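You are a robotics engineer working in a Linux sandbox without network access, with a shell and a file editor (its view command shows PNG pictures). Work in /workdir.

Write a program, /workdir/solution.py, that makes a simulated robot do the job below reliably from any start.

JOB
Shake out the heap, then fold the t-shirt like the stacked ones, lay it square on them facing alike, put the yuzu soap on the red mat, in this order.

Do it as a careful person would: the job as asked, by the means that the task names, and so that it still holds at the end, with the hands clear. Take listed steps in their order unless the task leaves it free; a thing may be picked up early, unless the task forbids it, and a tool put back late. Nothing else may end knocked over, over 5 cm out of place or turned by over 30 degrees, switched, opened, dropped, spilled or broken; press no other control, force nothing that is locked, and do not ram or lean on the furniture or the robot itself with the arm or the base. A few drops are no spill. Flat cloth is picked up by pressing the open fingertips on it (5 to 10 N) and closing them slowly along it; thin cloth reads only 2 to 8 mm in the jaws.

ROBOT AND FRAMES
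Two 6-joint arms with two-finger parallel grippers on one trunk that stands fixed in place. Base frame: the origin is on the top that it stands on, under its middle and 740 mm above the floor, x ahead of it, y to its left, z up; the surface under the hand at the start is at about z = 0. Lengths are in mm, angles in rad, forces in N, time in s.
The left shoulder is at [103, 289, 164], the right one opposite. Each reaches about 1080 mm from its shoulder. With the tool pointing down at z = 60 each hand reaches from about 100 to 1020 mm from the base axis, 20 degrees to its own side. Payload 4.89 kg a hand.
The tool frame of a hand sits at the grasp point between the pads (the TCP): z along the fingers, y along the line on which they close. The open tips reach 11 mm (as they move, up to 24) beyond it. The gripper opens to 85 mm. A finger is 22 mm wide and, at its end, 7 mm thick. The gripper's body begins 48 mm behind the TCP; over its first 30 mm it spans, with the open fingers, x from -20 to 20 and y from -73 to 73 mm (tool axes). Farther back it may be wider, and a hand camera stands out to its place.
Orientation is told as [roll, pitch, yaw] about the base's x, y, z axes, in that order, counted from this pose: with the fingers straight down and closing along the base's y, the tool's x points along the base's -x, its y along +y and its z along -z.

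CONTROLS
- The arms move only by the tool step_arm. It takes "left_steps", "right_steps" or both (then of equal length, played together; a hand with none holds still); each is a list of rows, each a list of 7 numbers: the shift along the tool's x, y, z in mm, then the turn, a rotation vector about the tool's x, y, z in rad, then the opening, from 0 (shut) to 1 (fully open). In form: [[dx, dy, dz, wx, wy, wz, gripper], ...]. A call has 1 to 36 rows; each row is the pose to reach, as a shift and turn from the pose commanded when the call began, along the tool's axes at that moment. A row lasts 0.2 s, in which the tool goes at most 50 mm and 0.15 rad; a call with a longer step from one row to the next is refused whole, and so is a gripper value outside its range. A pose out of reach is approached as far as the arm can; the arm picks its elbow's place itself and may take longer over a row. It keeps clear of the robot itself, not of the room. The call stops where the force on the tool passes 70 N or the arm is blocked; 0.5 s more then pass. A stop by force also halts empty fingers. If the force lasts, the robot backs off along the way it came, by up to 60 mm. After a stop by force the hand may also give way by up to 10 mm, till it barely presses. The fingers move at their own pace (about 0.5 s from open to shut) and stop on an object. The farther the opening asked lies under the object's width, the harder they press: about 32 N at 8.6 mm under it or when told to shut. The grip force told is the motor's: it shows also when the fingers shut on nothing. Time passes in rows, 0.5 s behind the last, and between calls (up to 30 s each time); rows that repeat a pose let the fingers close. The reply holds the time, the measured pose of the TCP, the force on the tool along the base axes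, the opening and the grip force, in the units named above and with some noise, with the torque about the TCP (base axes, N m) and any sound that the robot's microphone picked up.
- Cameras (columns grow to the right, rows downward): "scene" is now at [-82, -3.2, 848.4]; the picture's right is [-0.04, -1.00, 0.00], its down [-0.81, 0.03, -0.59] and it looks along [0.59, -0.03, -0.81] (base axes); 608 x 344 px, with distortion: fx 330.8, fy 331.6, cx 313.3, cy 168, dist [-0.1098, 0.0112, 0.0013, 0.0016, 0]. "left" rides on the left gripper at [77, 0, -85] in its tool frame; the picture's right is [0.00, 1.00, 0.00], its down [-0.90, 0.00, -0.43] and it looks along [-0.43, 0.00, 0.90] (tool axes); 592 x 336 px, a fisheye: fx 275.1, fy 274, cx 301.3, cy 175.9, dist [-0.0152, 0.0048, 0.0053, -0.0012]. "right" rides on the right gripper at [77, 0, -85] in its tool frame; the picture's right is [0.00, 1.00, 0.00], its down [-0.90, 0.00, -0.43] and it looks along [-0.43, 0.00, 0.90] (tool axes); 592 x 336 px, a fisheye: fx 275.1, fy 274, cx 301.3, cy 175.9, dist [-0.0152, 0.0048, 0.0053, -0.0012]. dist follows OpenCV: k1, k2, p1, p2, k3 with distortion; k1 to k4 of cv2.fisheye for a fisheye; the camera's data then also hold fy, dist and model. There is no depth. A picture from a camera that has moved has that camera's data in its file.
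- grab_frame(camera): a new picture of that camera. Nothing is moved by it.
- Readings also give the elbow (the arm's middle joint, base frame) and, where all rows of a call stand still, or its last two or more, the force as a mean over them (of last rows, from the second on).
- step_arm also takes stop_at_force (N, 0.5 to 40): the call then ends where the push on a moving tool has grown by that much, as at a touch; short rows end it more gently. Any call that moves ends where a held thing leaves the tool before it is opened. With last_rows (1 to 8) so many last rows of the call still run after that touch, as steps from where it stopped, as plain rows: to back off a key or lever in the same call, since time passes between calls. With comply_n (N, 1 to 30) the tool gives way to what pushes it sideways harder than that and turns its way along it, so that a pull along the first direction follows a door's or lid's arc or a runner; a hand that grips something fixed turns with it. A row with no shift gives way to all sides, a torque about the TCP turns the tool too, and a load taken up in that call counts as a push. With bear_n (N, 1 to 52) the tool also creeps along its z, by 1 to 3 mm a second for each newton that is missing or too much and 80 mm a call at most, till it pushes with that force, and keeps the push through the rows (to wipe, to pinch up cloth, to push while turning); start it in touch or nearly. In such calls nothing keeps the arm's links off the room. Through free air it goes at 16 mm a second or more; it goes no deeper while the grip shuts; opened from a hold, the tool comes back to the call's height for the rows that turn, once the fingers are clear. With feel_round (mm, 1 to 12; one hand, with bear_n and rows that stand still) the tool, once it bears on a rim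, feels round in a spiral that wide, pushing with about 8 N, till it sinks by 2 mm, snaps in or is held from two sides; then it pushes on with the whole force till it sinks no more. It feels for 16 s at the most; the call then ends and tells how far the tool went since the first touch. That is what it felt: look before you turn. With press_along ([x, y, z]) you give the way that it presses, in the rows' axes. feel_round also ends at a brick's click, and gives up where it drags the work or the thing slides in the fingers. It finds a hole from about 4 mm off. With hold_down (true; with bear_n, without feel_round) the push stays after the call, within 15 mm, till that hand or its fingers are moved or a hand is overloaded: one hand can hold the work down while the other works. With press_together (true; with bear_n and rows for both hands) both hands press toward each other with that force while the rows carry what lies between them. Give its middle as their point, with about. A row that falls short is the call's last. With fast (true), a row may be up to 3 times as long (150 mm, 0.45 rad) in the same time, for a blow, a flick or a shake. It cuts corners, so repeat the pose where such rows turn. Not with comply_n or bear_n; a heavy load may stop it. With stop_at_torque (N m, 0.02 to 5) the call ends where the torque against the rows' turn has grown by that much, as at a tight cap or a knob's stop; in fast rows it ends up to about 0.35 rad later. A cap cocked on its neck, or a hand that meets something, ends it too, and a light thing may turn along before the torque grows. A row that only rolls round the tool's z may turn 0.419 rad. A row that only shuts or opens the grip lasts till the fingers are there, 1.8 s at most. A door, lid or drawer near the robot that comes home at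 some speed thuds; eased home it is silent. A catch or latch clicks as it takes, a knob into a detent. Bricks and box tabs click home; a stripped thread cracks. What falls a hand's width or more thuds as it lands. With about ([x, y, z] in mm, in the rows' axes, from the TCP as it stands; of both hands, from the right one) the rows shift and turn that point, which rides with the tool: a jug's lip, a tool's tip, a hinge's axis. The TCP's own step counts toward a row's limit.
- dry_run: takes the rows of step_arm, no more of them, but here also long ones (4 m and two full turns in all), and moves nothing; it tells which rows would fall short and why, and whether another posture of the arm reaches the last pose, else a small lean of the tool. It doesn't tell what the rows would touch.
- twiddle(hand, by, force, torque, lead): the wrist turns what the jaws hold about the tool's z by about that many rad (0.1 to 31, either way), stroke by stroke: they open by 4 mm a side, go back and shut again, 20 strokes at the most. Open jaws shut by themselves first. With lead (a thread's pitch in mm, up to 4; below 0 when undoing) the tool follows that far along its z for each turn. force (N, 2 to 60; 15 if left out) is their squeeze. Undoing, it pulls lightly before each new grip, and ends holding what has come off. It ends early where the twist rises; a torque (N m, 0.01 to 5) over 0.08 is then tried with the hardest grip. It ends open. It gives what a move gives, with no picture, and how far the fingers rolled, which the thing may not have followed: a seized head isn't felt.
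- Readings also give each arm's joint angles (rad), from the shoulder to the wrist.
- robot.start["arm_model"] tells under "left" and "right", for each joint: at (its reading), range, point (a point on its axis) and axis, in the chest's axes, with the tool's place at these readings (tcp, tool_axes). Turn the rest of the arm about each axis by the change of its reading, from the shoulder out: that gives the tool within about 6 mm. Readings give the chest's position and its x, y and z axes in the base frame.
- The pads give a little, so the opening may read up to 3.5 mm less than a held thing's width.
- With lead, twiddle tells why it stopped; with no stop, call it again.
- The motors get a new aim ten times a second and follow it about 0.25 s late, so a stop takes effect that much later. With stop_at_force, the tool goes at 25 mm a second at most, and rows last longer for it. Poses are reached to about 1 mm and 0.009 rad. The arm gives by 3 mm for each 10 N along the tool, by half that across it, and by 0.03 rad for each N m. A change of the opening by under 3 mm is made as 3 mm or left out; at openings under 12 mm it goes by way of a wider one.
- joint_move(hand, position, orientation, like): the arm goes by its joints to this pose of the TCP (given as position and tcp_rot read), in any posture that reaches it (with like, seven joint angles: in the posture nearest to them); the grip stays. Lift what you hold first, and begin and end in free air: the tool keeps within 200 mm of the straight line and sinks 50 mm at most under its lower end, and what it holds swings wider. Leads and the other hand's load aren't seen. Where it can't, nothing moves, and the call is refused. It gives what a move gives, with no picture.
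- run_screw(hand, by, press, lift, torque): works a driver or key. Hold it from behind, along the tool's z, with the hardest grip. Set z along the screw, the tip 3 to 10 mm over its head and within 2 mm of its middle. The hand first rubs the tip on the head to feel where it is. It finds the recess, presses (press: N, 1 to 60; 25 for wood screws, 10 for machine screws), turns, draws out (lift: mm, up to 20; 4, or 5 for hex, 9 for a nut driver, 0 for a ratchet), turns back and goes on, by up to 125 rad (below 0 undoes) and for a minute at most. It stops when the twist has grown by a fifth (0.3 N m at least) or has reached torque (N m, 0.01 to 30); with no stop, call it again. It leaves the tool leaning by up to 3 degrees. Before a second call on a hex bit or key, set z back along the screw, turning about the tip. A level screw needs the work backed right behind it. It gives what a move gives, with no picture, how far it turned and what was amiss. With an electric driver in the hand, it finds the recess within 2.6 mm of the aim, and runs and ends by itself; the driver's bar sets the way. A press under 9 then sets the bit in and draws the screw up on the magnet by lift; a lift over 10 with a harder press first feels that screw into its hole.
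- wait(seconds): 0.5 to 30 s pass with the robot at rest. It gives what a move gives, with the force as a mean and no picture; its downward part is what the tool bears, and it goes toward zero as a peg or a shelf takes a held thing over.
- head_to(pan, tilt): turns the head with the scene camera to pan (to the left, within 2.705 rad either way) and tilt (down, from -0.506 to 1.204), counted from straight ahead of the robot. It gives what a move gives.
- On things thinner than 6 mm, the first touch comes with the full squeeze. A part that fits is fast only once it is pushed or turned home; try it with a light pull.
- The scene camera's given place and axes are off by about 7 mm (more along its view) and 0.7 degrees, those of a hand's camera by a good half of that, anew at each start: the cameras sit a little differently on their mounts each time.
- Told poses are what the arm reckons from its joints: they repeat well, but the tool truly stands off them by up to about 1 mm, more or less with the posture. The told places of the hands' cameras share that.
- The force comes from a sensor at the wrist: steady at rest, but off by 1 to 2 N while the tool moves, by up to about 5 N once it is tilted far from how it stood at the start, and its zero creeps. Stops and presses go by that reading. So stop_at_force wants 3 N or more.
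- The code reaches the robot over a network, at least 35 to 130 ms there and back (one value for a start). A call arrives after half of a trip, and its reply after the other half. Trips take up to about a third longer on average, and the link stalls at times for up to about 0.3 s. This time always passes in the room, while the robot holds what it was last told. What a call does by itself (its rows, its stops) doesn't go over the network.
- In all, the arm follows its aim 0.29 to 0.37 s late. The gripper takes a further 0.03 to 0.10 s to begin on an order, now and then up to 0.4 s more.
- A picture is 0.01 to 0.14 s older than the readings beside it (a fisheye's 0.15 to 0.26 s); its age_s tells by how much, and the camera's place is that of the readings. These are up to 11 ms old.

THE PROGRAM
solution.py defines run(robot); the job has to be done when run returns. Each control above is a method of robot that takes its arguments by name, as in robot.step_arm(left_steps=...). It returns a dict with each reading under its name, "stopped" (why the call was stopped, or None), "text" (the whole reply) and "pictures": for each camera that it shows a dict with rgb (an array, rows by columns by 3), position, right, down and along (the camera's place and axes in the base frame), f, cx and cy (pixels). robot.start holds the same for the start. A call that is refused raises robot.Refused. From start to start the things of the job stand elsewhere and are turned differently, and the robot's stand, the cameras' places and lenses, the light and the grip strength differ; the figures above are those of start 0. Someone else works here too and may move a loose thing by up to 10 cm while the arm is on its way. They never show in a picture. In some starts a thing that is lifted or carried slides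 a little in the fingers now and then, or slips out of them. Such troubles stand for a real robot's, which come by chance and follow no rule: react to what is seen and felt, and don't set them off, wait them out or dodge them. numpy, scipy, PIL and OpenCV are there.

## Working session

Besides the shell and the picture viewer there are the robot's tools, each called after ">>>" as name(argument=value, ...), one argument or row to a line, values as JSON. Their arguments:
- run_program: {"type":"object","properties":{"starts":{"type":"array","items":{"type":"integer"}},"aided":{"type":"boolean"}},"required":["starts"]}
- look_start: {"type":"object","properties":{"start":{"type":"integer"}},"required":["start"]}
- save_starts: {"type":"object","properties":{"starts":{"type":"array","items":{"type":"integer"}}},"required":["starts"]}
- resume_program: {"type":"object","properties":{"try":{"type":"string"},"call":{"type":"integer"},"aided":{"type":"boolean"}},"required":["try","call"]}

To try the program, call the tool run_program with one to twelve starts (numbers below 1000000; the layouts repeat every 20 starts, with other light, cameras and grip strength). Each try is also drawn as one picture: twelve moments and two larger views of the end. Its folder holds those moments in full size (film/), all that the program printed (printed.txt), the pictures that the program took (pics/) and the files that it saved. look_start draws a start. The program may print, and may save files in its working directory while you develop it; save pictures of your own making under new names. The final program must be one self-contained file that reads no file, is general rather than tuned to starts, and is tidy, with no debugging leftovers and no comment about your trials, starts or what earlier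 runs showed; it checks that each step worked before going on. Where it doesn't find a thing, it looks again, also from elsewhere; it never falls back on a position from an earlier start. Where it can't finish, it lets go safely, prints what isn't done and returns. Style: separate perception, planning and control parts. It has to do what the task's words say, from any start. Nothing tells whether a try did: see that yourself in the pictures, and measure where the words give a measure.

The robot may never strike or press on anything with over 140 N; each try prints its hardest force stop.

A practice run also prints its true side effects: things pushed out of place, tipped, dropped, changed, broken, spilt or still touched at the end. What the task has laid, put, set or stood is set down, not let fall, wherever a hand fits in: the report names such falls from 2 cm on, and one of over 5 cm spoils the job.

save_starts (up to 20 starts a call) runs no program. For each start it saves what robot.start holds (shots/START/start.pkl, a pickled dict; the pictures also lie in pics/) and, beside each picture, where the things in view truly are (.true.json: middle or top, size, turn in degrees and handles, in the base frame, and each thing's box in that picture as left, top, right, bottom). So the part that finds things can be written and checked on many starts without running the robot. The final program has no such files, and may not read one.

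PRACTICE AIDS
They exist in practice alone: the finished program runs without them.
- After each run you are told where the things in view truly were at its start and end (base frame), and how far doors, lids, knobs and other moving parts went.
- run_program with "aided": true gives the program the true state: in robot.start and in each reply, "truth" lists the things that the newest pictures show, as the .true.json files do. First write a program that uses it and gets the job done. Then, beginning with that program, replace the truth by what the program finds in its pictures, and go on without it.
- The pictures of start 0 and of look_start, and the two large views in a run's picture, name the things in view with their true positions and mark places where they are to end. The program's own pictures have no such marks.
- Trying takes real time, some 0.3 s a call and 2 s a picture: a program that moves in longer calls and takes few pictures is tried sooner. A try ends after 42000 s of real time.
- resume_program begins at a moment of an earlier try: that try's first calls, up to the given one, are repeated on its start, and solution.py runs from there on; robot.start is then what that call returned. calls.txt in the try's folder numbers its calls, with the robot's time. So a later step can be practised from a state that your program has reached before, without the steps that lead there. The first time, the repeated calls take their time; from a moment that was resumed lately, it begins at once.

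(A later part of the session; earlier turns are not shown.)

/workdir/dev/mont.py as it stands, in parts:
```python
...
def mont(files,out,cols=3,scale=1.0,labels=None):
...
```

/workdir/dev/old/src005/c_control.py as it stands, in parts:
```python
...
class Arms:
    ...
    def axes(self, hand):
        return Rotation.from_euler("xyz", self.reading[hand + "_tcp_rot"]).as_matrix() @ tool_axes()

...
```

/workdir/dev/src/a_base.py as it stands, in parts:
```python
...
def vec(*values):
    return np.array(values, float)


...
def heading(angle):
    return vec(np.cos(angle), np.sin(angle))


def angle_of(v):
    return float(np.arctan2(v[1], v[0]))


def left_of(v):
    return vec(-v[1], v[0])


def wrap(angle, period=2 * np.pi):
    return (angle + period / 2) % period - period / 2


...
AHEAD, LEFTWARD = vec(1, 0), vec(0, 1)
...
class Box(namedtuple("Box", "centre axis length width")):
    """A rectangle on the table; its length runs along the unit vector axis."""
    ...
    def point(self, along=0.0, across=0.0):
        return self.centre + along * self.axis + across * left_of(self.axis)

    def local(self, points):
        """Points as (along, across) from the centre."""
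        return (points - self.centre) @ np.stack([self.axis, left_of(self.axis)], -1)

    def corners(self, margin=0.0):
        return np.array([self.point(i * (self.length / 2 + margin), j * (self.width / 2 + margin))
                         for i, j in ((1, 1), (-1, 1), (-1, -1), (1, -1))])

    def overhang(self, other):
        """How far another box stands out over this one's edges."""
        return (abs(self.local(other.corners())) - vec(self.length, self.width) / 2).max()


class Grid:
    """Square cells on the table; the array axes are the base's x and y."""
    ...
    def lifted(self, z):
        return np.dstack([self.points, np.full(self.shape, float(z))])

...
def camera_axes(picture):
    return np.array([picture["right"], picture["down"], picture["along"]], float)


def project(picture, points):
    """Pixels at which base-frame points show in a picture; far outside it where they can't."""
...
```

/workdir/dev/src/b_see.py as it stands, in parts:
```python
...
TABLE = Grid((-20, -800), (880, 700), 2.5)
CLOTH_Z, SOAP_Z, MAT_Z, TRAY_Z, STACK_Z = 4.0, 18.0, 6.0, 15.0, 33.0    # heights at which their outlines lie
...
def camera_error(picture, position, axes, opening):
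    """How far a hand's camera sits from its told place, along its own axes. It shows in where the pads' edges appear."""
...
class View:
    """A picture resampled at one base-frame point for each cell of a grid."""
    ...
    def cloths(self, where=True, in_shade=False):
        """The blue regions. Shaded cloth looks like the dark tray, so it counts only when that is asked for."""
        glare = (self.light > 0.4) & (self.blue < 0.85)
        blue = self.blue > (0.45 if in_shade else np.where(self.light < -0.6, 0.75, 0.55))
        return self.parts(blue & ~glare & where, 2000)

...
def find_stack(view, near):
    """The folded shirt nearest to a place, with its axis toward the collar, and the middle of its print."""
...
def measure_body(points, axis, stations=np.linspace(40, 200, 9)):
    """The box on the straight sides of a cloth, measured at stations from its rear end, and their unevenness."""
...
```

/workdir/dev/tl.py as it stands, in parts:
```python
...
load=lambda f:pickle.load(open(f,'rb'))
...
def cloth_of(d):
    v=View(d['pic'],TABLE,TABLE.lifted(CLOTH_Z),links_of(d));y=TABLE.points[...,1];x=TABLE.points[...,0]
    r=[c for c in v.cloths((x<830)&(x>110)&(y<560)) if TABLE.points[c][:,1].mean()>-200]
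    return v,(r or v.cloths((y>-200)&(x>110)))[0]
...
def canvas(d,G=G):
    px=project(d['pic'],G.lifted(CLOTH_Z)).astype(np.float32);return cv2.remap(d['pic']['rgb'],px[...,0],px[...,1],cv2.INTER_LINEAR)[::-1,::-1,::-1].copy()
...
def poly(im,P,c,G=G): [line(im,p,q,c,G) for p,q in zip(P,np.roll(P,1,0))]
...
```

```bash
cd /workdir/dev; cat > pile3.py <<'EOF'
"""pile3.py run out: plan views of the pile (final-build runs), against the stack as the same camera saw it just before"""
from tl import *
import os
def pic(f):
    d=json.load(open(f));d['rgb']=cv2.imread(f[:-5]+'.png')[...,::-1].copy();d['position']=np.array(d['position']);return d
def cam_err(p):
    A=camera_axes(p);T=np.array([[0,1,0],[-.902,0,-.431],[-.431,0,.902]]);axes=A.T@T
    return camera_error(p,p['position']-axes@vec(77,0,-85),axes,85.)
ims=[];labs=[]
for r in sorted(glob.glob('/workdir/runs/'+sys.argv[1]+'_start*')):
    n=int(r.split('start')[1]);fs=sorted(f for f in glob.glob(r+'/pics/*_right.json'))
    err=cam_err(pic(fs[0]))
    hi=[f for f in fs if json.load(open(f))['position'][2]>430 and json.load(open(f))['position'][1]<-200]
    T=[t for c in('scene','right') for t in json.load(open(f'/workdir/shots/{n%20}/pics/000_{c}.true.json'))['things'] if t['name'].startswith('folded') and t['centre'][2]>30]
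    a,b=pic(hi[-2]),pic(hi[-1])
    for p in(a,b):p['position']=p['position']+err@camera_axes(p)
    c0=a['position'][:2]+vec(77,0);g=Grid(c0-330,c0+330,1.5)
    S,e0=find_stack(View(a,g,g.lifted(STACK_Z)),c0)
    B=Box(np.array(T[0]['centre'][:2]),heading(np.radians(T[0]['yaw']+90)),244,215) if T else Box(S.point(3,4),S.axis,244,215)
    v=View(b,g,g.lifted(62));res=find_stack(v,S.centre);c=v.cloths()[0];L=B.local(g.points[c])
    print(n,'stack',B.local(S.centre),round(S.length),round(S.width),'pile along',np.percentile(L[:,0],[0,100]).round(),'across',np.percentile(L[:,1],[0,100]).round(),res and ('box',round(res[0].length),round(res[0].width),round(np.degrees(wrap(angle_of(res[0].axis)-angle_of(B.axis)))),'print',B.local(res[1]).round().tolist(),B.local(e0).round().tolist()),'corners',*[L[np.argmax(L@w)].round() for w in((1,1),(-1,1),(-1,-1),(1,-1))])
    G2=Grid((-165,-155),(165,155),1.);P=B.centre+G2.points[...,:1]*B.axis+G2.points[...,1:]*left_of(B.axis)
    px=project(b,np.dstack([P,np.full(G2.shape,62.)])).astype(np.float32);im=cv2.remap(b['rgb'],px[...,0],px[...,1],cv2.INTER_LINEAR)[::-1,::-1,::-1].copy()
    U=Box(vec(0,0),AHEAD,244,215);poly(im,U.corners(),(0,255,0),G2);poly(im,U.corners(15),(0,255,255),G2)
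    ims.append(im);labs.append(str(n)+' '+os.path.basename(hi[-1])[:3])
mont(ims,sys.argv[2],4,1.25,labs)
EOF
python3 pile3.py 027 /tmp/pile27.png
```

```text
120 stack [-3. -4.] 239 217 pile along [-130.  109.] across [-117.  121.] ('box', 238, 234, 3, 'print', [-41.0, -12.0], [-36.0, 4.0]) corners [ 91. 103.] [-126.  106.] [-115. -113.] [  94. -104.]
121 stack [-1.6 -5.6] 239 218 pile along [-129.  123.] across [-123.  106.] ('box', 249, 228, 3, 'print', [-38.0, -9.0], [-35.0, 3.0]) corners [95. 96.] [-126.   97.] [-113. -120.] [ 105. -106.]
122 stack [ 1.8 -7.2] 239 217 pile along [-122.  129.] across [-125.  101.] ('box', 252, 225, 1, 'print', [-15.0, 1.0], [-32.0, 3.0]) corners [104.  96.] [-105.  100.] [-116. -123.] [ 113. -103.]
123 stack [-0.6 -0.1] 238 216 pile along [-124.  121.] across [-115.  112.] ('box', 241, 227, 2, 'print', [-36.0, 6.0], [-34.0, 7.0]) corners [ 93. 107.] [-124.  105.] [-113. -111.] [107. -92.]
124 stack [-1.8 -4.3] 238 216 pile along [-118.  132.] across [-115.  109.] ('box', 249, 223, -1, 'print', [-19.0, -4.0], [-35.0, 4.0]) corners [110. 100.] [-109.  106.] [-108. -108.] [109. -94.]
125 stack [-0. -4.] 238 216 pile along [-130.  120.] across [-114.  103.] ('box', 250, 215, 0, 'print', [-27.0, 8.0], [-34.0, 5.0]) corners [104. 101.] [-123.   93.] [-123. -109.] [100. -95.]
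126 stack [-2.  -5.2] 238 216 pile along [-120.  126.] across [-118.  111.] ('box', 241, 224, -4, 'print', [-34.0, -11.0], [-35.0, 4.0]) corners [106.  93.] [-107.  105.] [-119. -106.] [  96. -113.]
127 stack [-0.7 -2.7] 237 217 pile along [-116.  120.] across [-116.  113.] ('box', 240, 224, 3, 'print', [-39.0, 2.0], [-34.0, 5.0]) corners [106.  96.] [-114.  101.] [ -98. -112.] [112. -94.]
128 stack [-4.8 -5.2] 238 216 pile along [-127.  103.] across [-118.  111.] ('box', 228, 229, 1, 'print', [-47.0, -1.0], [-38.0, 3.0]) corners [94. 97.] [-119.  106.] [-114. -116.] [102. -93.]
129 stack [-3. -4.] 237 215 pile along [-125.  119.] across [-114.  110.] ('box', 244, 224, 0, 'print', [-32.0, 1.0], [-36.0, 5.0]) corners [104.  97.] [-119.  107.] [-119. -110.] [  99. -103.]
130 stack [-1.4 -3.3] 238 216 pile along [-118.  128.] across [-116.  104.] ('box', 244, 220, 2, 'print', [-27.0, -8.0], [-35.0, 4.0]) corners [102.  95.] [-111.   97.] [-112. -111.] [ 106. -100.]
131 stack [-0.  -5.1] 238 216 pile along [-127.  115.] across [-127.  110.] ('box', 238, 237, -4, 'print', [-35.0, 21.0], [-34.0, 3.0]) corners [ 87. 102.] [-104.  101.] [-120. -110.] [  81. -119.]
```

View /tmp/pile27.png

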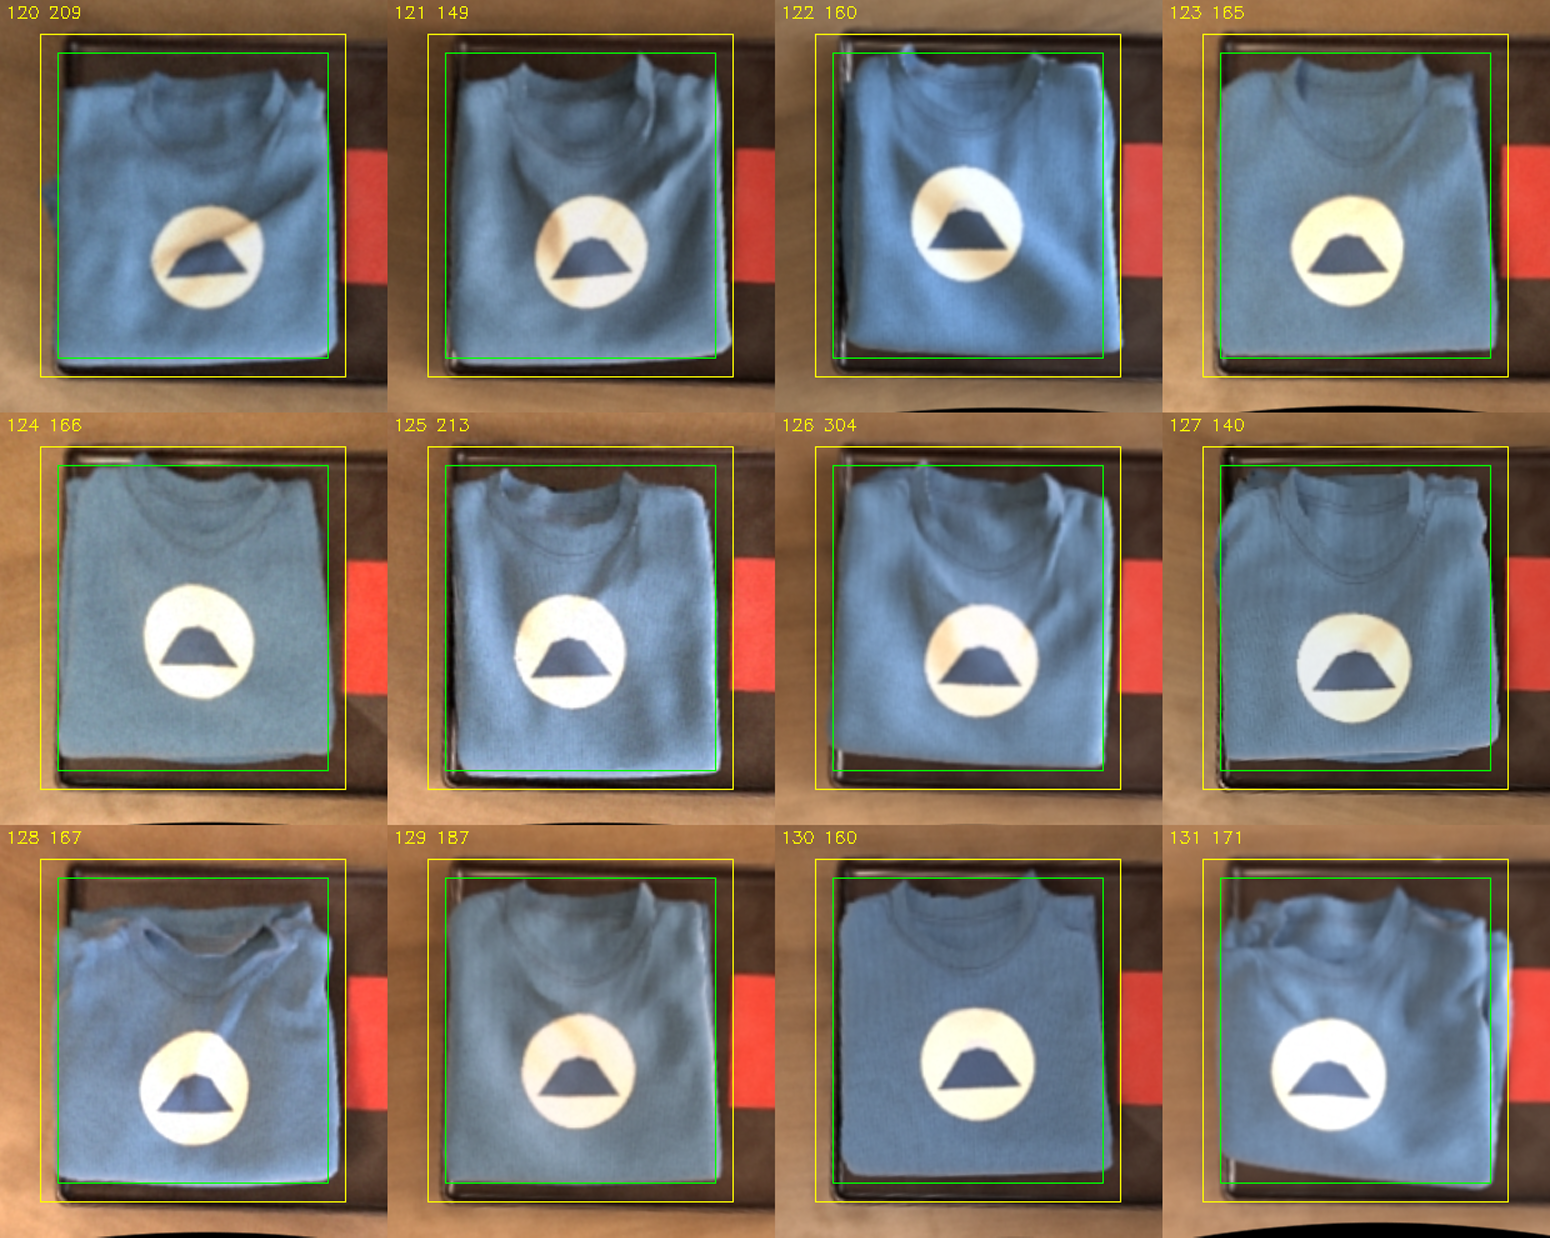

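```bash
cd /workdir/dev; cat > stages3.py <<'EOF'
"""stages3.py run out starts...: plan views of the last four scene pictures (final-build runs)"""
from tl import *
import os
def pic(f):
    d=json.load(open(f));d['rgb']=cv2.imread(f[:-5]+'.png')[...,::-1].copy();d['position']=np.array(d['position']);return d
G2=Grid((130,-220),(790,400),1.6)
ims=[];labs=[]
for n in sys.argv[3:]:
    fs=sorted(glob.glob(f'/workdir/runs/{sys.argv[1]}_start{n}/pics/*_scene.json'))[-4:]
    for f in fs: ims.append(canvas(dict(pic=pic(f)),G2));labs.append(n+' '+os.path.basename(f)[:3])
mont(ims,sys.argv[2],4,1,labs)
EOF
python3 stages3.py 027 /tmp/st27.png 120 128 131
```

```text
(no output)
```

View /tmp/st27.png

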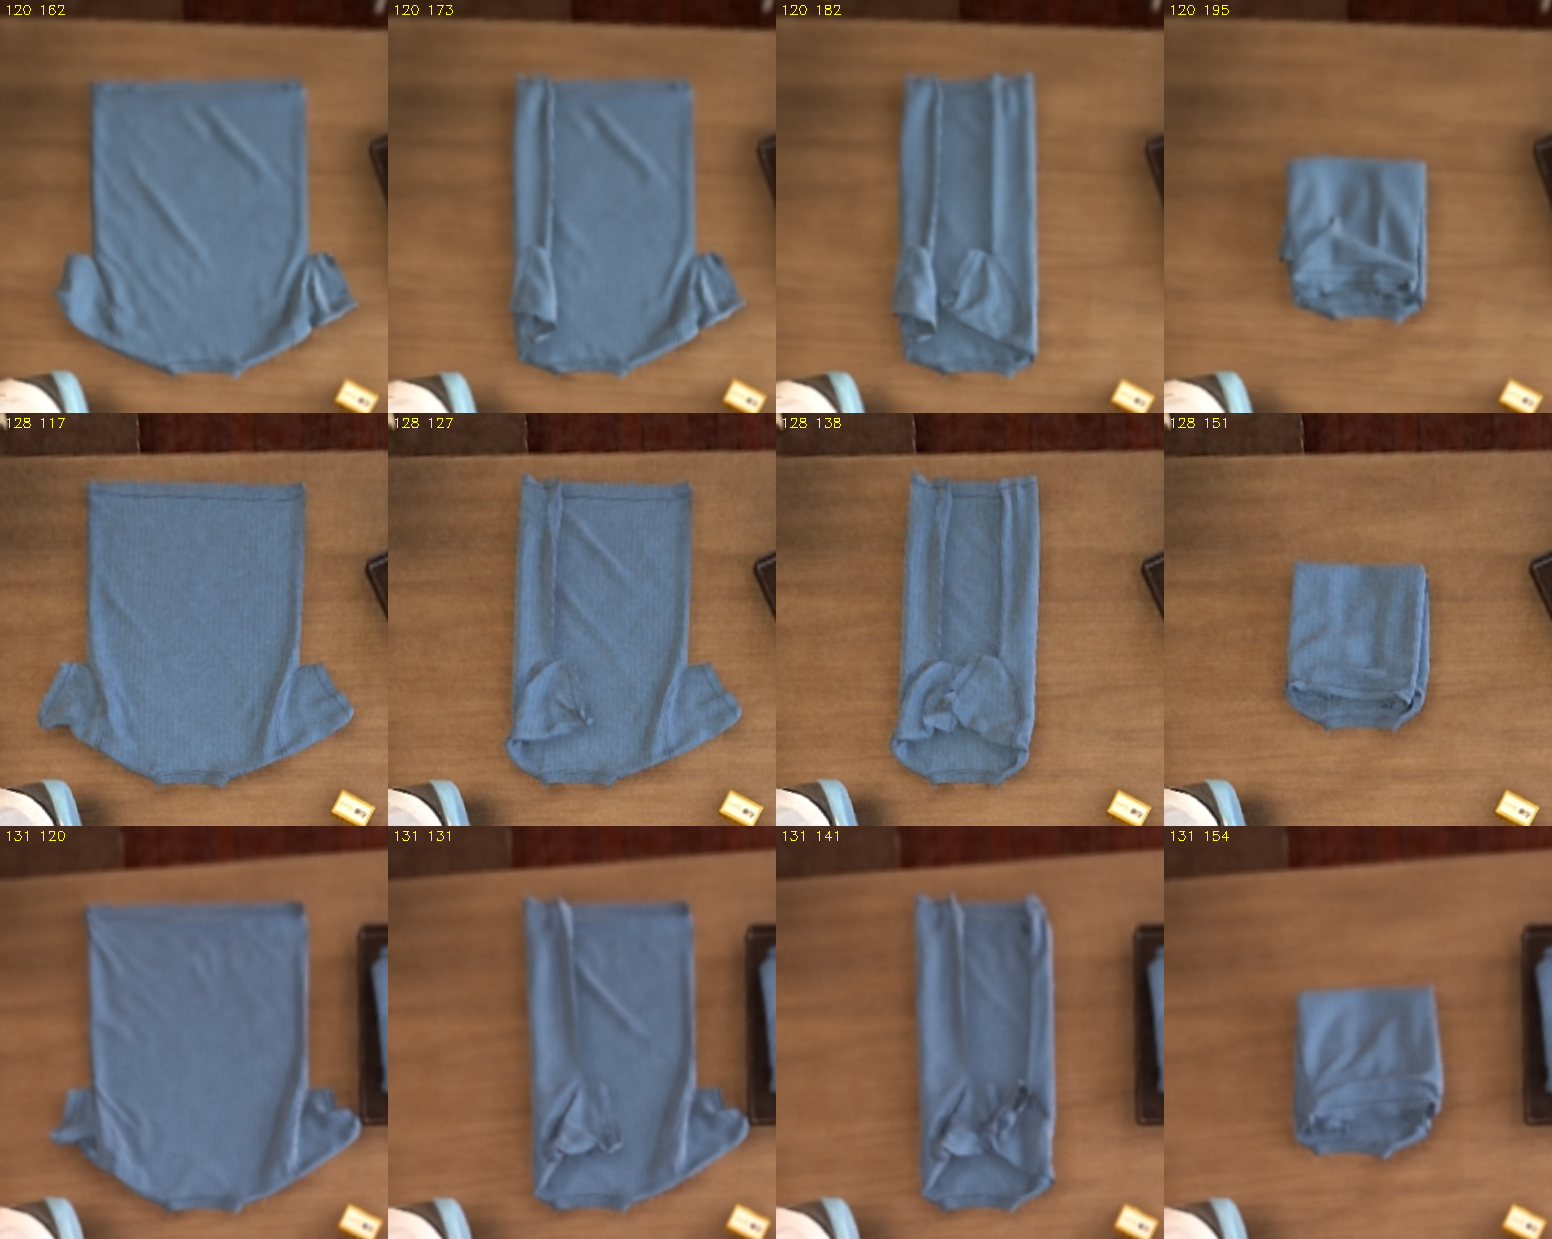

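```bash
cd /workdir; grep -l take_back runs/*/log.txt 2>/dev/null; cd dev; cat > packet3.py <<'EOF'
"""packet3.py out runs...: measures of the strip and the packet on the table"""
from tl import *
import os
def pic(f):
    d=json.load(open(f));d['rgb']=cv2.imread(f[:-5]+'.png')[...,::-1].copy();d['position']=np.array(d['position']);return d
ims=[];labs=[]
for run in sys.argv[2:]:
  for r in sorted(glob.glob(f'/workdir/runs/{run}_start*')):
    n=r.split('start')[1];fs=sorted(glob.glob(r+'/pics/*_scene.json'))
    out=[n]
    for f,st in((fs[-2],np.linspace(40,400,13)),(fs[-1],np.linspace(40,200,9))):
        p=pic(f);v,c=cloth_of(dict(pic=p));P=TABLE.points[c]
        b,u=measure_body(P,-AHEAD,st)
        if not b: out.append(None);continue
        L=b.local(P)
        out.append('L %3.0f W %3.0f unev %2.0f left %2.0f right %2.0f full %3.0f |'%(b.length,b.width,u,L[:,1].max()-b.width/2,-L[:,1].min()-b.width/2,np.ptp(L[:,1])))
    print(*out)
    if b:
        G2=Grid(b.centre-160,b.centre+160,1.25);ims.append(canvas(dict(pic=p),G2)[:255,:255]);labs.append(n)
mont(ims,sys.argv[1],6,1,labs)
EOF
python3 packet3.py /tmp/pk.png 026 027; python3 pile2.py 026 /tmp/x.png | grep -v corners
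```

```text
runs/011_start22/log.txt
runs/011_start30/log.txt
runs/011_start31/log.txt
runs/020_start75/log.txt
runs/021_start99/log.txt
100 None None
102 None None
100/d078 stack [-0.7 -4.4] 238 218 pile along [-118. -111.  111.  129.] across [-118. -107.   98.  108.] ('box', 249, 224, -2, 'fill', np.float64(0.89), 'print', [-21.0, -10.0])
102/d069 stack [ 0.6 -6.9] 239 218 pile along [-115. -107.  117.  132.] across [-118. -109.   99.  106.] ('box', 246, 223, 0, 'fill', np.float64(0.92), 'print', [-23.0, 8.0])
103/d131 stack [-1.2 -2. ] 238 217 pile along [-126. -119.  100.  113.] across [-115. -108.   99.  106.] ('box', 240, 220, 0, 'fill', np.float64(0.93), 'print', [-31.0, -0.0])
106/d067 stack [-0.8 -1.7] 240 217 pile along [-121. -113.  110.  125.] across [-112. -103.  112.  121.] ('box', 244, 229, 2, 'fill', np.float64(0.92), 'print', [-37.0, 7.0])
107/d067 stack [ 0.1 -2.4] 239 218 pile along [-122. -115.  106.  122.] across [-117. -106.  104.  112.] ('box', 243, 225, 2, 'fill', np.float64(0.92), 'print', [-35.0, 6.0])
108/d085 stack [-1.1  1.1] 239 217 pile along [-126. -118.  100.  109.] across [-100.  -92.  114.  127.] ('box', 238, 220, -3, 'fill', np.float64(0.93), 'print', [-41.0, 14.0])
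109/d063 stack [ 0.3 -2.9] 238 218 pile along [-116. -108.  114.  131.] across [-110. -102.  104.  111.] ('box', 247, 222, 0, 'fill', np.float64(0.91), 'print', [-25.0, 7.0])
110/d090 stack [-5.  -2.6] 239 218 pile along [-132. -124.  100.  115.] across [-118. -108.  102.  108.] ('box', 244, 225, 2, 'fill', np.float64(0.92), 'print', [-25.0, 1.0])
111/d091 stack [ 0.4 -3.8] 239 215 pile along [-119. -113.  108.  125.] across [-119. -108.  100.  106.] ('box', 243, 225, 0, 'fill', np.float64(0.91), 'print', [-24.0, -7.0])
112/d078 stack [-1.1 -3.2] 238 217 pile along [-120. -111.  111.  123.] across [-114. -106.  109.  117.] ('box', 241, 230, -1, 'fill', np.float64(0.93), 'print', [-30.0, 8.0])
114/d067 stack [-1.2 -1. ] 238 217 pile along [-118. -109.  115.  129.] across [-112. -100.  107.  120.] ('box', 247, 220, -3, 'fill', np.float64(0.92), 'print', [-28.0, 6.0])
119/d063 stack [-3.  -4.8] 239 216 pile along [-120. -113.  113.  129.] across [-118. -109.   98.  106.] ('box', 247, 221, 1, 'fill', np.float64(0.92), 'print', [-21.0, -9.0])<string>:359: RuntimeWarning: invalid value encountered in multiply
Traceback (most recent call last):
  File "/workdir/dev/packet3.py", line 12, in <module>
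    p=pic(f);v,c=cloth_of(dict(pic=p));P=TABLE.points[c]
                 ~~~~~~~~^^^^^^^^^^^^^
  File "/workdir/dev/tl.py", line 11, in cloth_of
    return v,(r or v.cloths((y>-200)&(x>110)))[0]
             ~~~~~~~~~~~~~~~~~~~~~~~~~~~~~~~~~^^^
IndexError: list index out of range
```

```bash
cd /workdir; ls runs/026_start100/pics | head -5; ls runs/026_start100/pics | wc -l; ls runs/026_start100 | head -100 | tr '\n' ' '; echo; for r in 011_start22 011_start30 011_start31 020_start75 021_start99; do echo == $r; grep -n "take_back" runs/$r/log.txt | cut -c1-220 | head -12; done
```

```text
000_left.json
000_left.png
000_right.json
000_right.png
000_scene.json
178
calls.txt d001___init___left.pkl d002___init___right.pkl d003_survey_scene.pkl d004_survey.look_at_stack_right.pkl d005_park_soap.look_at_shirt_scene.pkl d006_park_soap_scene.pkl d007_park_soap.move_soap.search_soap_left.pkl d008_park_soap.move_soap.take_soap_left.pkl d009_park_soap.move_soap.take_soap_left.pkl d010_park_soap.move_soap.search_soap_left.pkl d011_shake_out.look_at_shirt_scene.pkl d012_shake_out.spread_across.pinch_right.pkl d013_shake_out.spread_across.trail_scene.pkl d014_shake_out.spread_across.pinch_left.pkl d015_shake_out.spread_across.trail_scene.pkl d016_shake_out.spread_across.pinch_right.pkl d017_shake_out.spread_across+hang_scene.pkl d018_spread_further.look_at_shirt_scene.pkl d019_spread_further.spread_across.pinch_right.pkl d020_spread_further.spread_across.trail_scene.pkl d021_spread_further.spread_across.pinch_left.pkl d022_spread_further.spread_across+hang_scene.pkl d023_spread_further.look_at_shirt_scene.pkl d024_spread_further.spread_by_hem.pinch_left.pkl d025_spread_further.spread_by_hem.pinch_right.pkl d026_spread_further.spread_by_hem+held_left.pkl d027_spread_further.spread_by_hem+held_right.pkl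 d028_spread_further.spread_by_hem+hang_scene.pkl d029_spread_further.spread_by_hem_scene.pkl d030_spread_further.spread_by_hem.let_go+down_scene.pkl d031_spread_further.spread_by_hem.let_go+down_left.pkl d032_spread_further.spread_by_hem.let_go+down_right.pkl d033_look_at_shirt_scene.pkl d034_spread_by_hem.pinch_left.pkl d035_spread_by_hem.pinch_right.pkl d036_spread_by_hem+held_left.pkl d037_spread_by_hem+held_right.pkl d038_spread_by_hem+hang_scene.pkl d039_spread_by_hem_scene.pkl d040_spread_by_hem.lay.let_go+down_scene.pkl d041_spread_by_hem.lay.let_go+down_left.pkl d042_spread_by_hem.lay.let_go+down_right.pkl d043_fold_sides.look_at_shirt_scene.pkl d044_fold_sides.fold_side.pinch_right.pkl d045_fold_sides.fold_side.pinch_left.pkl d046_fold_sides.fold_side+held_left.pkl d047_fold_sides.fold_side+held_right.pkl d048_fold_sides.fold_side.let_go+down_scene.pkl d049_fold_sides.fold_side.let_go+down_left.pkl d050_fold_sides.fold_side.let_go+down_right.pkl d051_fold_sides.look_at_shirt_scene.pkl d052_fold_sides.fold_side.pinch_left.pkl d053_fold_sides.fold_side.pinch_right.pkl d054_fold_sides.fold_side+held_left.pkl d055_fold_sides.fold_side+held_right.pkl d056_fold_sides.fold_side.let_go+down_scene.pkl d057_fold_sides.fold_side.let_go+down_left.pkl d058_fold_sides.fold_side.let_go+down_right.pkl d059_fold_in_half.look_at_shirt_scene.pkl d060_fold_in_half.pinch_left.pkl d061_fold_in_half.pinch_right.pkl d062_fold_in_half+held_left.pkl d063_fold_in_half+held_right.pkl d064_fold_in_half.let_go+down_scene.pkl d065_fold_in_half.let_go+down_left.pkl d066_fold_in_half.let_go+down_right.pkl d067_put_on_stack.look_at_stack_right.pkl d068_put_on_stack.look_at_shirt_scene.pkl d069_put_on_stack.lift_packet.pinch_left.pkl d070_put_on_stack.lift_packet.pinch_right.pkl d071_put_on_stack.lift_packet+held_left.pkl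 d072_put_on_stack.lift_packet+held_right.pkl d073_put_on_stack.lift_packet_left.pkl d074_put_on_stack.lift_packet_right.pkl d075_put_on_stack.let_go+down_scene.pkl d076_put_on_stack.let_go+down_left.pkl d077_put_on_stack.let_go+down_right.pkl d078_check_pile.look_at_stack_right.pkl d079_put_soap_on_mat.move_soap.search_soap_right.pkl d080_put_soap_on_mat.move_soap.mat_right.pkl d081_put_soap_on_mat.move_soap.take_soap_right.pkl d082_put_soap_on_mat.move_soap.take_soap_right.pkl d083_put_soap_on_mat.move_soap.search_soap_right.pkl d084_put_soap_on_mat.move_soap.mat_right.pkl d085_+end_scene.pkl d086_+end_right.pkl film film.png log.txt pics printed.txt solution.py 
== 011_start22
218:  t=233.1 real=3035 take_back l:[402. 340. 423.] F[ 0. -0.  1.] w30.1 r:[ 459. -354.   78.] F[ 1. -0.  1.] w4.9 
219:  t=236.0 real=3094 take_back l:[402. 340. 423.] F[0. 0. 1.] w30.1 r:[ 460. -352.  553.] F[ 0. -0. -1.] w4.9 
220:FAILED take_back the shirt did not lie square on the stack
== 011_start30
219:  t=229.8 real=3027 take_back l:[402. 340. 424.] F[0. 0. 0.] w29.7 r:[ 505. -339.   79.] F[ 0. -0.  2.] w7.6 
220:  t=232.8 real=3089 take_back l:[402. 340. 424.] F[-0.  0. -0.] w29.7 r:[ 505. -341.  553.] F[ 0.  0. -0.] w7.3 
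221:FAILED take_back the shirt did not lie square on the stack
== 011_start31
223:  t=230.1 real=3069 take_back l:[400. 340. 423.] F[ 0. -0. -0.] w29.6 r:[ 464. -299.   78.] F[0. 0. 0.] w2.9 
224:  t=233.1 real=3124 take_back l:[400. 340. 423.] F[0. 0. 0.] w29.6 r:[ 460. -298.  554.] F[ 1. -0. -1.] w2.9 
225:FAILED take_back the shirt did not lie square on the stack
== 020_start75
193:  t=201.4 real=3513 take_back l:[401. 339. 422.] F[ 0. -0. -1.] w30.0 g0 r:[ 505. -328.   80.] F[ 1. -1.  5.] w7.3 g32 
194:  t=204.4 real=3613 take_back l:[401. 339. 422.] F[ 0. -0. -1.] w30.0 g0 r:[ 505. -329.  554.] F[-0. -0. -1.] w7.3 g31 
195:FAILED take_back the shirt did not lie square on the stack
== 021_start99
278:  t=311.6 real=5041 take_back l:[401. 339. 422.] F[-2.  0. -1.] w30.0 g0 r:[ 459. -358.   79.] F[-1.  1.  1.] w6.3 g3 
279:  t=314.5 real=5086 take_back l:[401. 339. 422.] F[-2.  0. -1.] w30.0 g0 r:[ 460. -358.  553.] F[ 1.  1. -1.] w3.6 g24 
280:FAILED take_back the shirt did not lie square on the stack
```

```bash
cd /workdir/dev; cat > packet3.py <<'EOF'
"""packet3.py out runs...: measures of the strip and the packet on the table, and of the pile"""
from tl import *
import os
def pic(f):
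    d=json.load(open(f));d['rgb']=cv2.imread(f[:-5]+'.png')[...,::-1].copy();d['position']=np.array(d['position']);return d
def cam_err(p):
    A=camera_axes(p);T=np.array([[0,1,0],[-.902,0,-.431],[-.431,0,.902]]);axes=A.T@T
    return camera_error(p,p['position']-axes@vec(77,0,-85),axes,85.)
def cases(runs):
  for run in runs:
    for r in sorted(glob.glob(f'/workdir/runs/{run}_start*')):
        n=r.split('start')[1]
        g=lambda s:sorted(glob.glob(r+'/*'+s+'.pkl'))
        if g('check_pile.look_at_stack_right'):
            last=g('check_pile.look_at_stack_right')[-1];bef=lambda s:load([f for f in g(s) if f<last][-1])['pic']
            flat=load([f for f in g('fold_sides.look_at_shirt_scene') if f<last][-2])['pic']
            yield n,flat,bef('fold_in_half.look_at_shirt_scene'),bef('put_on_stack.look_at_shirt_scene'),bef('put_on_stack.look_at_stack_right'),load(last)['pic']
        elif not g(''):
            fs=sorted(glob.glob(r+'/pics/*_scene.json'));rs=sorted(glob.glob(r+'/pics/*_right.json'));err=cam_err(pic(rs[0]))
            hi=[f for f in rs if json.load(open(f))['position'][2]>430 and json.load(open(f))['position'][1]<-200]
            a,b=pic(hi[-2]),pic(hi[-1])
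            for p in(a,b):p['position']=p['position']+err@camera_axes(p)
            yield n,pic(fs[-4]),pic(fs[-2]),pic(fs[-1]),a,b
if __name__=='__main__':
  ims=[];labs=[]
  for n,flat,strip,packet,a,p2 in cases(sys.argv[2:]):
    out=[n]
    for p,st in((strip,np.linspace(40,400,13)),(packet,np.linspace(40,200,9))):
        v,c=cloth_of(dict(pic=p));P=TABLE.points[c]
        b,u=measure_body(P,-AHEAD,st)
        if not b: out.append(None);continue
        L=b.local(P)
        out.append('L %3.0f W %3.0f un %2.0f l %2.0f r %2.0f full %3.0f |'%(b.length,b.width,u,L[:,1].max()-b.width/2,-L[:,1].min()-b.width/2,np.ptp(L[:,1])))
    c0=a['position'][:2]+vec(77,0);g=Grid(c0-330,c0+330,1.5)
    S,e0=find_stack(View(a,g,g.lifted(STACK_Z)),c0);v=View(p2,g,g.lifted(62));pile,e=find_stack(v,S.centre)
    L=S.local(g.points[v.cloths()[0]]);bb,uu=measure_body(g.points[v.cloths()[0]],S.axis,np.linspace(30,190,9));LL=bb.local(g.points[v.cloths()[0]])
    print(*out,'pile dL %3.0f dW %3.0f over %2.0f print %3.0f %3.0f out %2.0f %2.0f front %3.0f'%(pile.length-S.length,pile.width-S.width,S.overhang(pile),*(S.local(e)-S.local(e0)),LL[:,1].max()-bb.width/2,-LL[:,1].min()-bb.width/2,L[:,0].max()-S.length/2))
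    G2=Grid(b.centre-160,b.centre+160,1.25);ims.append(canvas(dict(pic=packet),G2)[:255,:255]);labs.append(n)
  mont(ims,sys.argv[1],6,1,labs)
EOF
python3 packet3.py /tmp/pk.png 026 027; python3 packet3.py /tmp/pk2.png 020 021
```

```text
100 L 485 W 213 un 23 l 15 r  5 full 233 | L 263 W 217 un 15 l 12 r  3 full 233 | pile dL  11 dW   7 over 15 print  13 -14 out  6  7 front  12
102 L 468 W 206 un 12 l  8 r  3 full 217 | L 254 W 216 un 10 l  3 r  2 full 221 | pile dL   8 dW   4 over 15 print  10   6 out  2  3 front  14
103 L 475 W 210 un 12 l  4 r  3 full 217 | L 259 W 218 un  2 l  1 r  1 full 220 | pile dL   1 dW   3 over  7 print   4  -6 out  3  2 front  -4
106 L 480 W 215 un 10 l  2 r  6 full 223 | L 255 W 224 un  8 l  2 r  5 full 231 | pile dL   4 dW  12 over 16 print  -3   0 out  3  2 front   6
107 L 491 W 210 un 13 l  2 r  6 full 219 | L 260 W 218 un  8 l  3 r  6 full 227 | pile dL   4 dW   8 over  9 print  -1   1 out  3  4 front   2
108 L 485 W 202 un 10 l  0 r  2 full 205 | L 258 W 205 un  7 l  3 r  2 full 210 | pile dL  -1 dW   3 over 18 print  -6   6 out  2  2 front  -9
109 L 482 W 203 un 10 l  5 r  2 full 210 | L 264 W 205 un  7 l  8 r  3 full 216 | pile dL   8 dW   4 over 11 print   9   1 out  3  4 front  11
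110 L 478 W 220 un 15 l  3 r  3 full 226 | L 261 W 220 un  7 l  2 r  2 full 224 | pile dL   5 dW   7 over  8 print  14  -5 out  5  2 front  -1
111 L 476 W 213 un 10 l  4 r  2 full 219 | L 256 W 213 un 10 l  2 r  2 full 216 | pile dL   5 dW   9 over  6 print  10 -11 out  4  5 front   5
112 L 495 W 212 un 12 l  5 r 12 full 230 | L 266 W 220 un 15 l  5 r  8 full 233 | pile dL   2 dW  13 over 16 print   4   4 out  2  3 front   5
114 L 487 W 205 un 12 l  4 r  3 full 212 | L 262 W 215 un  5 l  4 r  3 full 222 | pile dL   8 dW   3 over 17 print   7  -1 out  3  2 front  11
119 L 491 W 213 un  7 l  3 r  5 full 220 | L 269 W 220 un  5 l  1 r  2 full 223 | pile dL   9 dW   5 over 12 print  15 -12 out  3  2 front  12
120 L 465 W 213 un 17 l  4 r  9 full 225 | L 253 W 218 un 15 l  1 r 10 full 229 | pile dL  -0 dW  17 over 21 print  -5 -16 out 10  2 front  -7
121 L 482 W 208 un 10 l  5 r  2 full 215 | L 264 W 211 un 15 l  8 r  3 full 222 | pile dL  11 dW   9 over 12 print  -3 -12 out  3  7 front   5
122 L 472 W 213 un 20 l  5 r  5 full 222 | L 260 W 215 un  7 l  2 r  4 full 220 | pile dL  13 dW   8 over  9 print  17  -2 out  3  5 front   9
123 L 475 W 208 un  8 l  2 r  1 full 210 | L 255 W 213 un  7 l -0 r  1 full 213 | pile dL   4 dW  11 over  9 print  -2  -1 out  5  4 front   2
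124 L 480 W 210 un 12 l  5 r  4 full 219 | L 254 W 215 un 10 l  2 r  2 full 219 | pile dL  11 dW   7 over 15 print  16  -8 out  5  4 front  14
125 L 479 W 212 un 17 l  4 r  3 full 220 | L 265 W 210 un 12 l  3 r  4 full 217 | pile dL  12 dW  -1 over 11 print   7   3 out  2  2 front   2
126 L 478 W 210 un 10 l  4 r  4 full 219 | L 255 W 215 un  2 l  2 r  4 full 221 | pile dL   3 dW   7 over 13 print   1 -15 out  2  2 front   9
127 L 470 W 208 un 15 l  2 r  6 full 215 | L 245 W 215 un  5 l  2 r  2 full 219 | pile dL   3 dW   7 over  8 print  -5  -3 out  3  2 front   3
128 L 478 W 213 un 10 l  2 r 12 full 226 | L 258 W 220 un 10 l  4 r  4 full 228 | pile dL -10 dW  13 over 11 print  -9  -4 out  1  2 front -12
129 L 476 W 210 un  5 l  3 r  3 full 216 | L 256 W 213 un  5 l  1 r  3 full 217 | pile dL   7 dW   9 over  6 print   4  -3 out  4  4 front   3
130 L 490 W 208 un  5 l  2 r  2 full 212 | L 260 W 210 un  5 l  2 r  1 full 213 | pile dL   5 dW   4 over 11 print   8 -12 out  5  5 front   9
131 L 484 W 213 un  7 l  2 r  2 full 216 | L 262 W 228 un 15 l  5 r  2 full 235 | pile dL  -0 dW  21 over 20 print  -1  18 out  3  6 front  -4
60 L 479 W 208 un 13 l  4 r  6 full 217 | L 251 W 213 un  8 l  2 r  2 full 217 | pile dL  -3 dW  -1 over 21 print  -1  -6 out  1  4 front   7
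61 L 477 W 203 un 15 l  6 r  3 full 212 | L 254 W 203 un  5 l  3 r  3 full 209 | pile dL   7 dW  -4 over 22 print -19 -10 out  3  3 front -13
62 L 482 W 205 un 12 l  2 r  2 full 209 | L 253 W 205 un 10 l  3 r  2 full 211 | pile dL  13 dW  -7 over 18 print  15 -14 out  3  7 front  18
63 L 482 W 203 un 10 l  3 r  4 full 210 | L 251 W 210 un  7 l  3 r  3 full 217 | pile dL   4 dW  -1 over 10 print  -9  -4 out  4  3 front  -4
66 L 467 W 210 un  7 l  3 r  3 full 216 | L 250 W 213 un  7 l  2 r  2 full 216 | pile dL  -5 dW  15 over 15 print   7 -10 out  3  5 front   1
67 L 485 W 198 un 13 l  8 r  5 full 210 | L 254 W 208 un  5 l  2 r  2 full 211 | pile dL  -4 dW   4 over 10 print -13  -8 out  3  3 front  -7
68 L 473 W 205 un 20 l  6 r  7 full 218 | L 251 W 215 un  5 l  2 r  2 full 219 | pile dL   0 dW   4 over 15 print -16  -3 out  3  4 front  -8
69 L 492 W 203 un 12 l  3 r  4 full 210 | L 253 W 210 un 10 l  1 r  2 full 213 | pile dL   9 dW   2 over 14 print -24 -12 out  2  1 front  -1
71 L 480 W 195 un 10 l  5 r  9 full 208 | L 252 W 205 un  2 l  2 r  3 full 210 | pile dL  -4 dW   1 over 12 print -19  -1 out  3  2 front -14
72 L 485 W 205 un  7 l  4 r  6 full 215 | L 249 W 213 un  7 l  2 r  3 full 219 | pile dL   3 dW   4 over 18 print -28   2 out  3  2 front -13
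75 L 488 W 198 un 10 l  5 r  5 full 208 | L 252 W 208 un  5 l  2 r  2 full 212 | pile dL  -1 dW  -2 over 10 print -12 -21 out  2  3 front  -6
76 L 484 W 200 un 20 l 10 r  5 full 215 | L 249 W 208 un  5 l  3 r  3 full 214 | pile dL  10 dW  -4 over 16 print -18  -3 out  3  2 front   2
81 L 477 W 211 un 15 l  5 r  8 full 224 | L 262 W 216 un 12 l  4 r  5 full 225 | pile dL   6 dW  13 over 12 print  -3  -4 out  3  1 front  -2
84 L 474 W 213 un 20 l  2 r  4 full 218 | L 261 W 213 un 10 l  5 r  4 full 222 | pile dL   5 dW   3 over 10 print   5  -1 out  1  4 front  -2
85 L 488 W 210 un 17 l  5 r  5 full 221 | L 271 W 220 un  5 l  1 r  2 full 223 | pile dL   6 dW   1 over 13 print   2  -4 out  1  2 front  -5
89 L 480 W 215 un 10 l  3 r  6 full 224 | L 265 W 223 un 12 l  2 r  5 full 229 | pile dL   9 dW   9 over  9 print   9 -15 out  1  3 front   7
90 L 466 W 220 un 10 l  3 r  4 full 228 | L 253 W 218 un  5 l  2 r  2 full 222 | pile dL   2 dW  10 over 11 print   5 -13 out  5  5 front  -3
93 L 485 W 213 un 20 l  4 r  4 full 221 | L 264 W 223 un 15 l  2 r  3 full 228 | pile dL  11 dW   8 over 17 print  -4   9 out  2  3 front  -6
94 L 474 W 215 un  7 l  2 r  3 full 220 | L 255 W 225 un  7 l  2 r  5 full 232 | pile dL   7 dW  20 over 18 print   1   0 out  6  6 front   5
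95 L 473 W 213 un  7 l  2 r  4 full 218 | L 257 W 218 un  5 l  1 r  1 full 220 | pile dL  16 dW   7 over 13 print   7 -11 out  4  2 front  11
96 L 476 W 215 un 20 l  6 r  6 full 227 | L 259 W 215 un 10 l  4 r  3 full 222 | pile dL   5 dW   4 over  9 print   3   6 out  1  2 front  -3
97 L 482 W 215 un 10 l  3 r  3 full 221 | L 268 W 220 un  5 l  3 r  5 full 228 | pile dL  12 dW  12 over 17 print  -2  -6 out  7  3 front   2
98 L 478 W 210 un  7 l  3 r  3 full 215 | L 260 W 213 un  5 l  1 r  2 full 216 | pile dL   7 dW  10 over 12 print   4 -16 out  3  3 front   5
99 L 463 W 218 un 12 l  3 r  2 full 222 | L 248 W 225 un  2 l  2 r  1 full 229 | pile dL  12 dW  25 over 25 print  -0  -3 out  5  4 front   8
```

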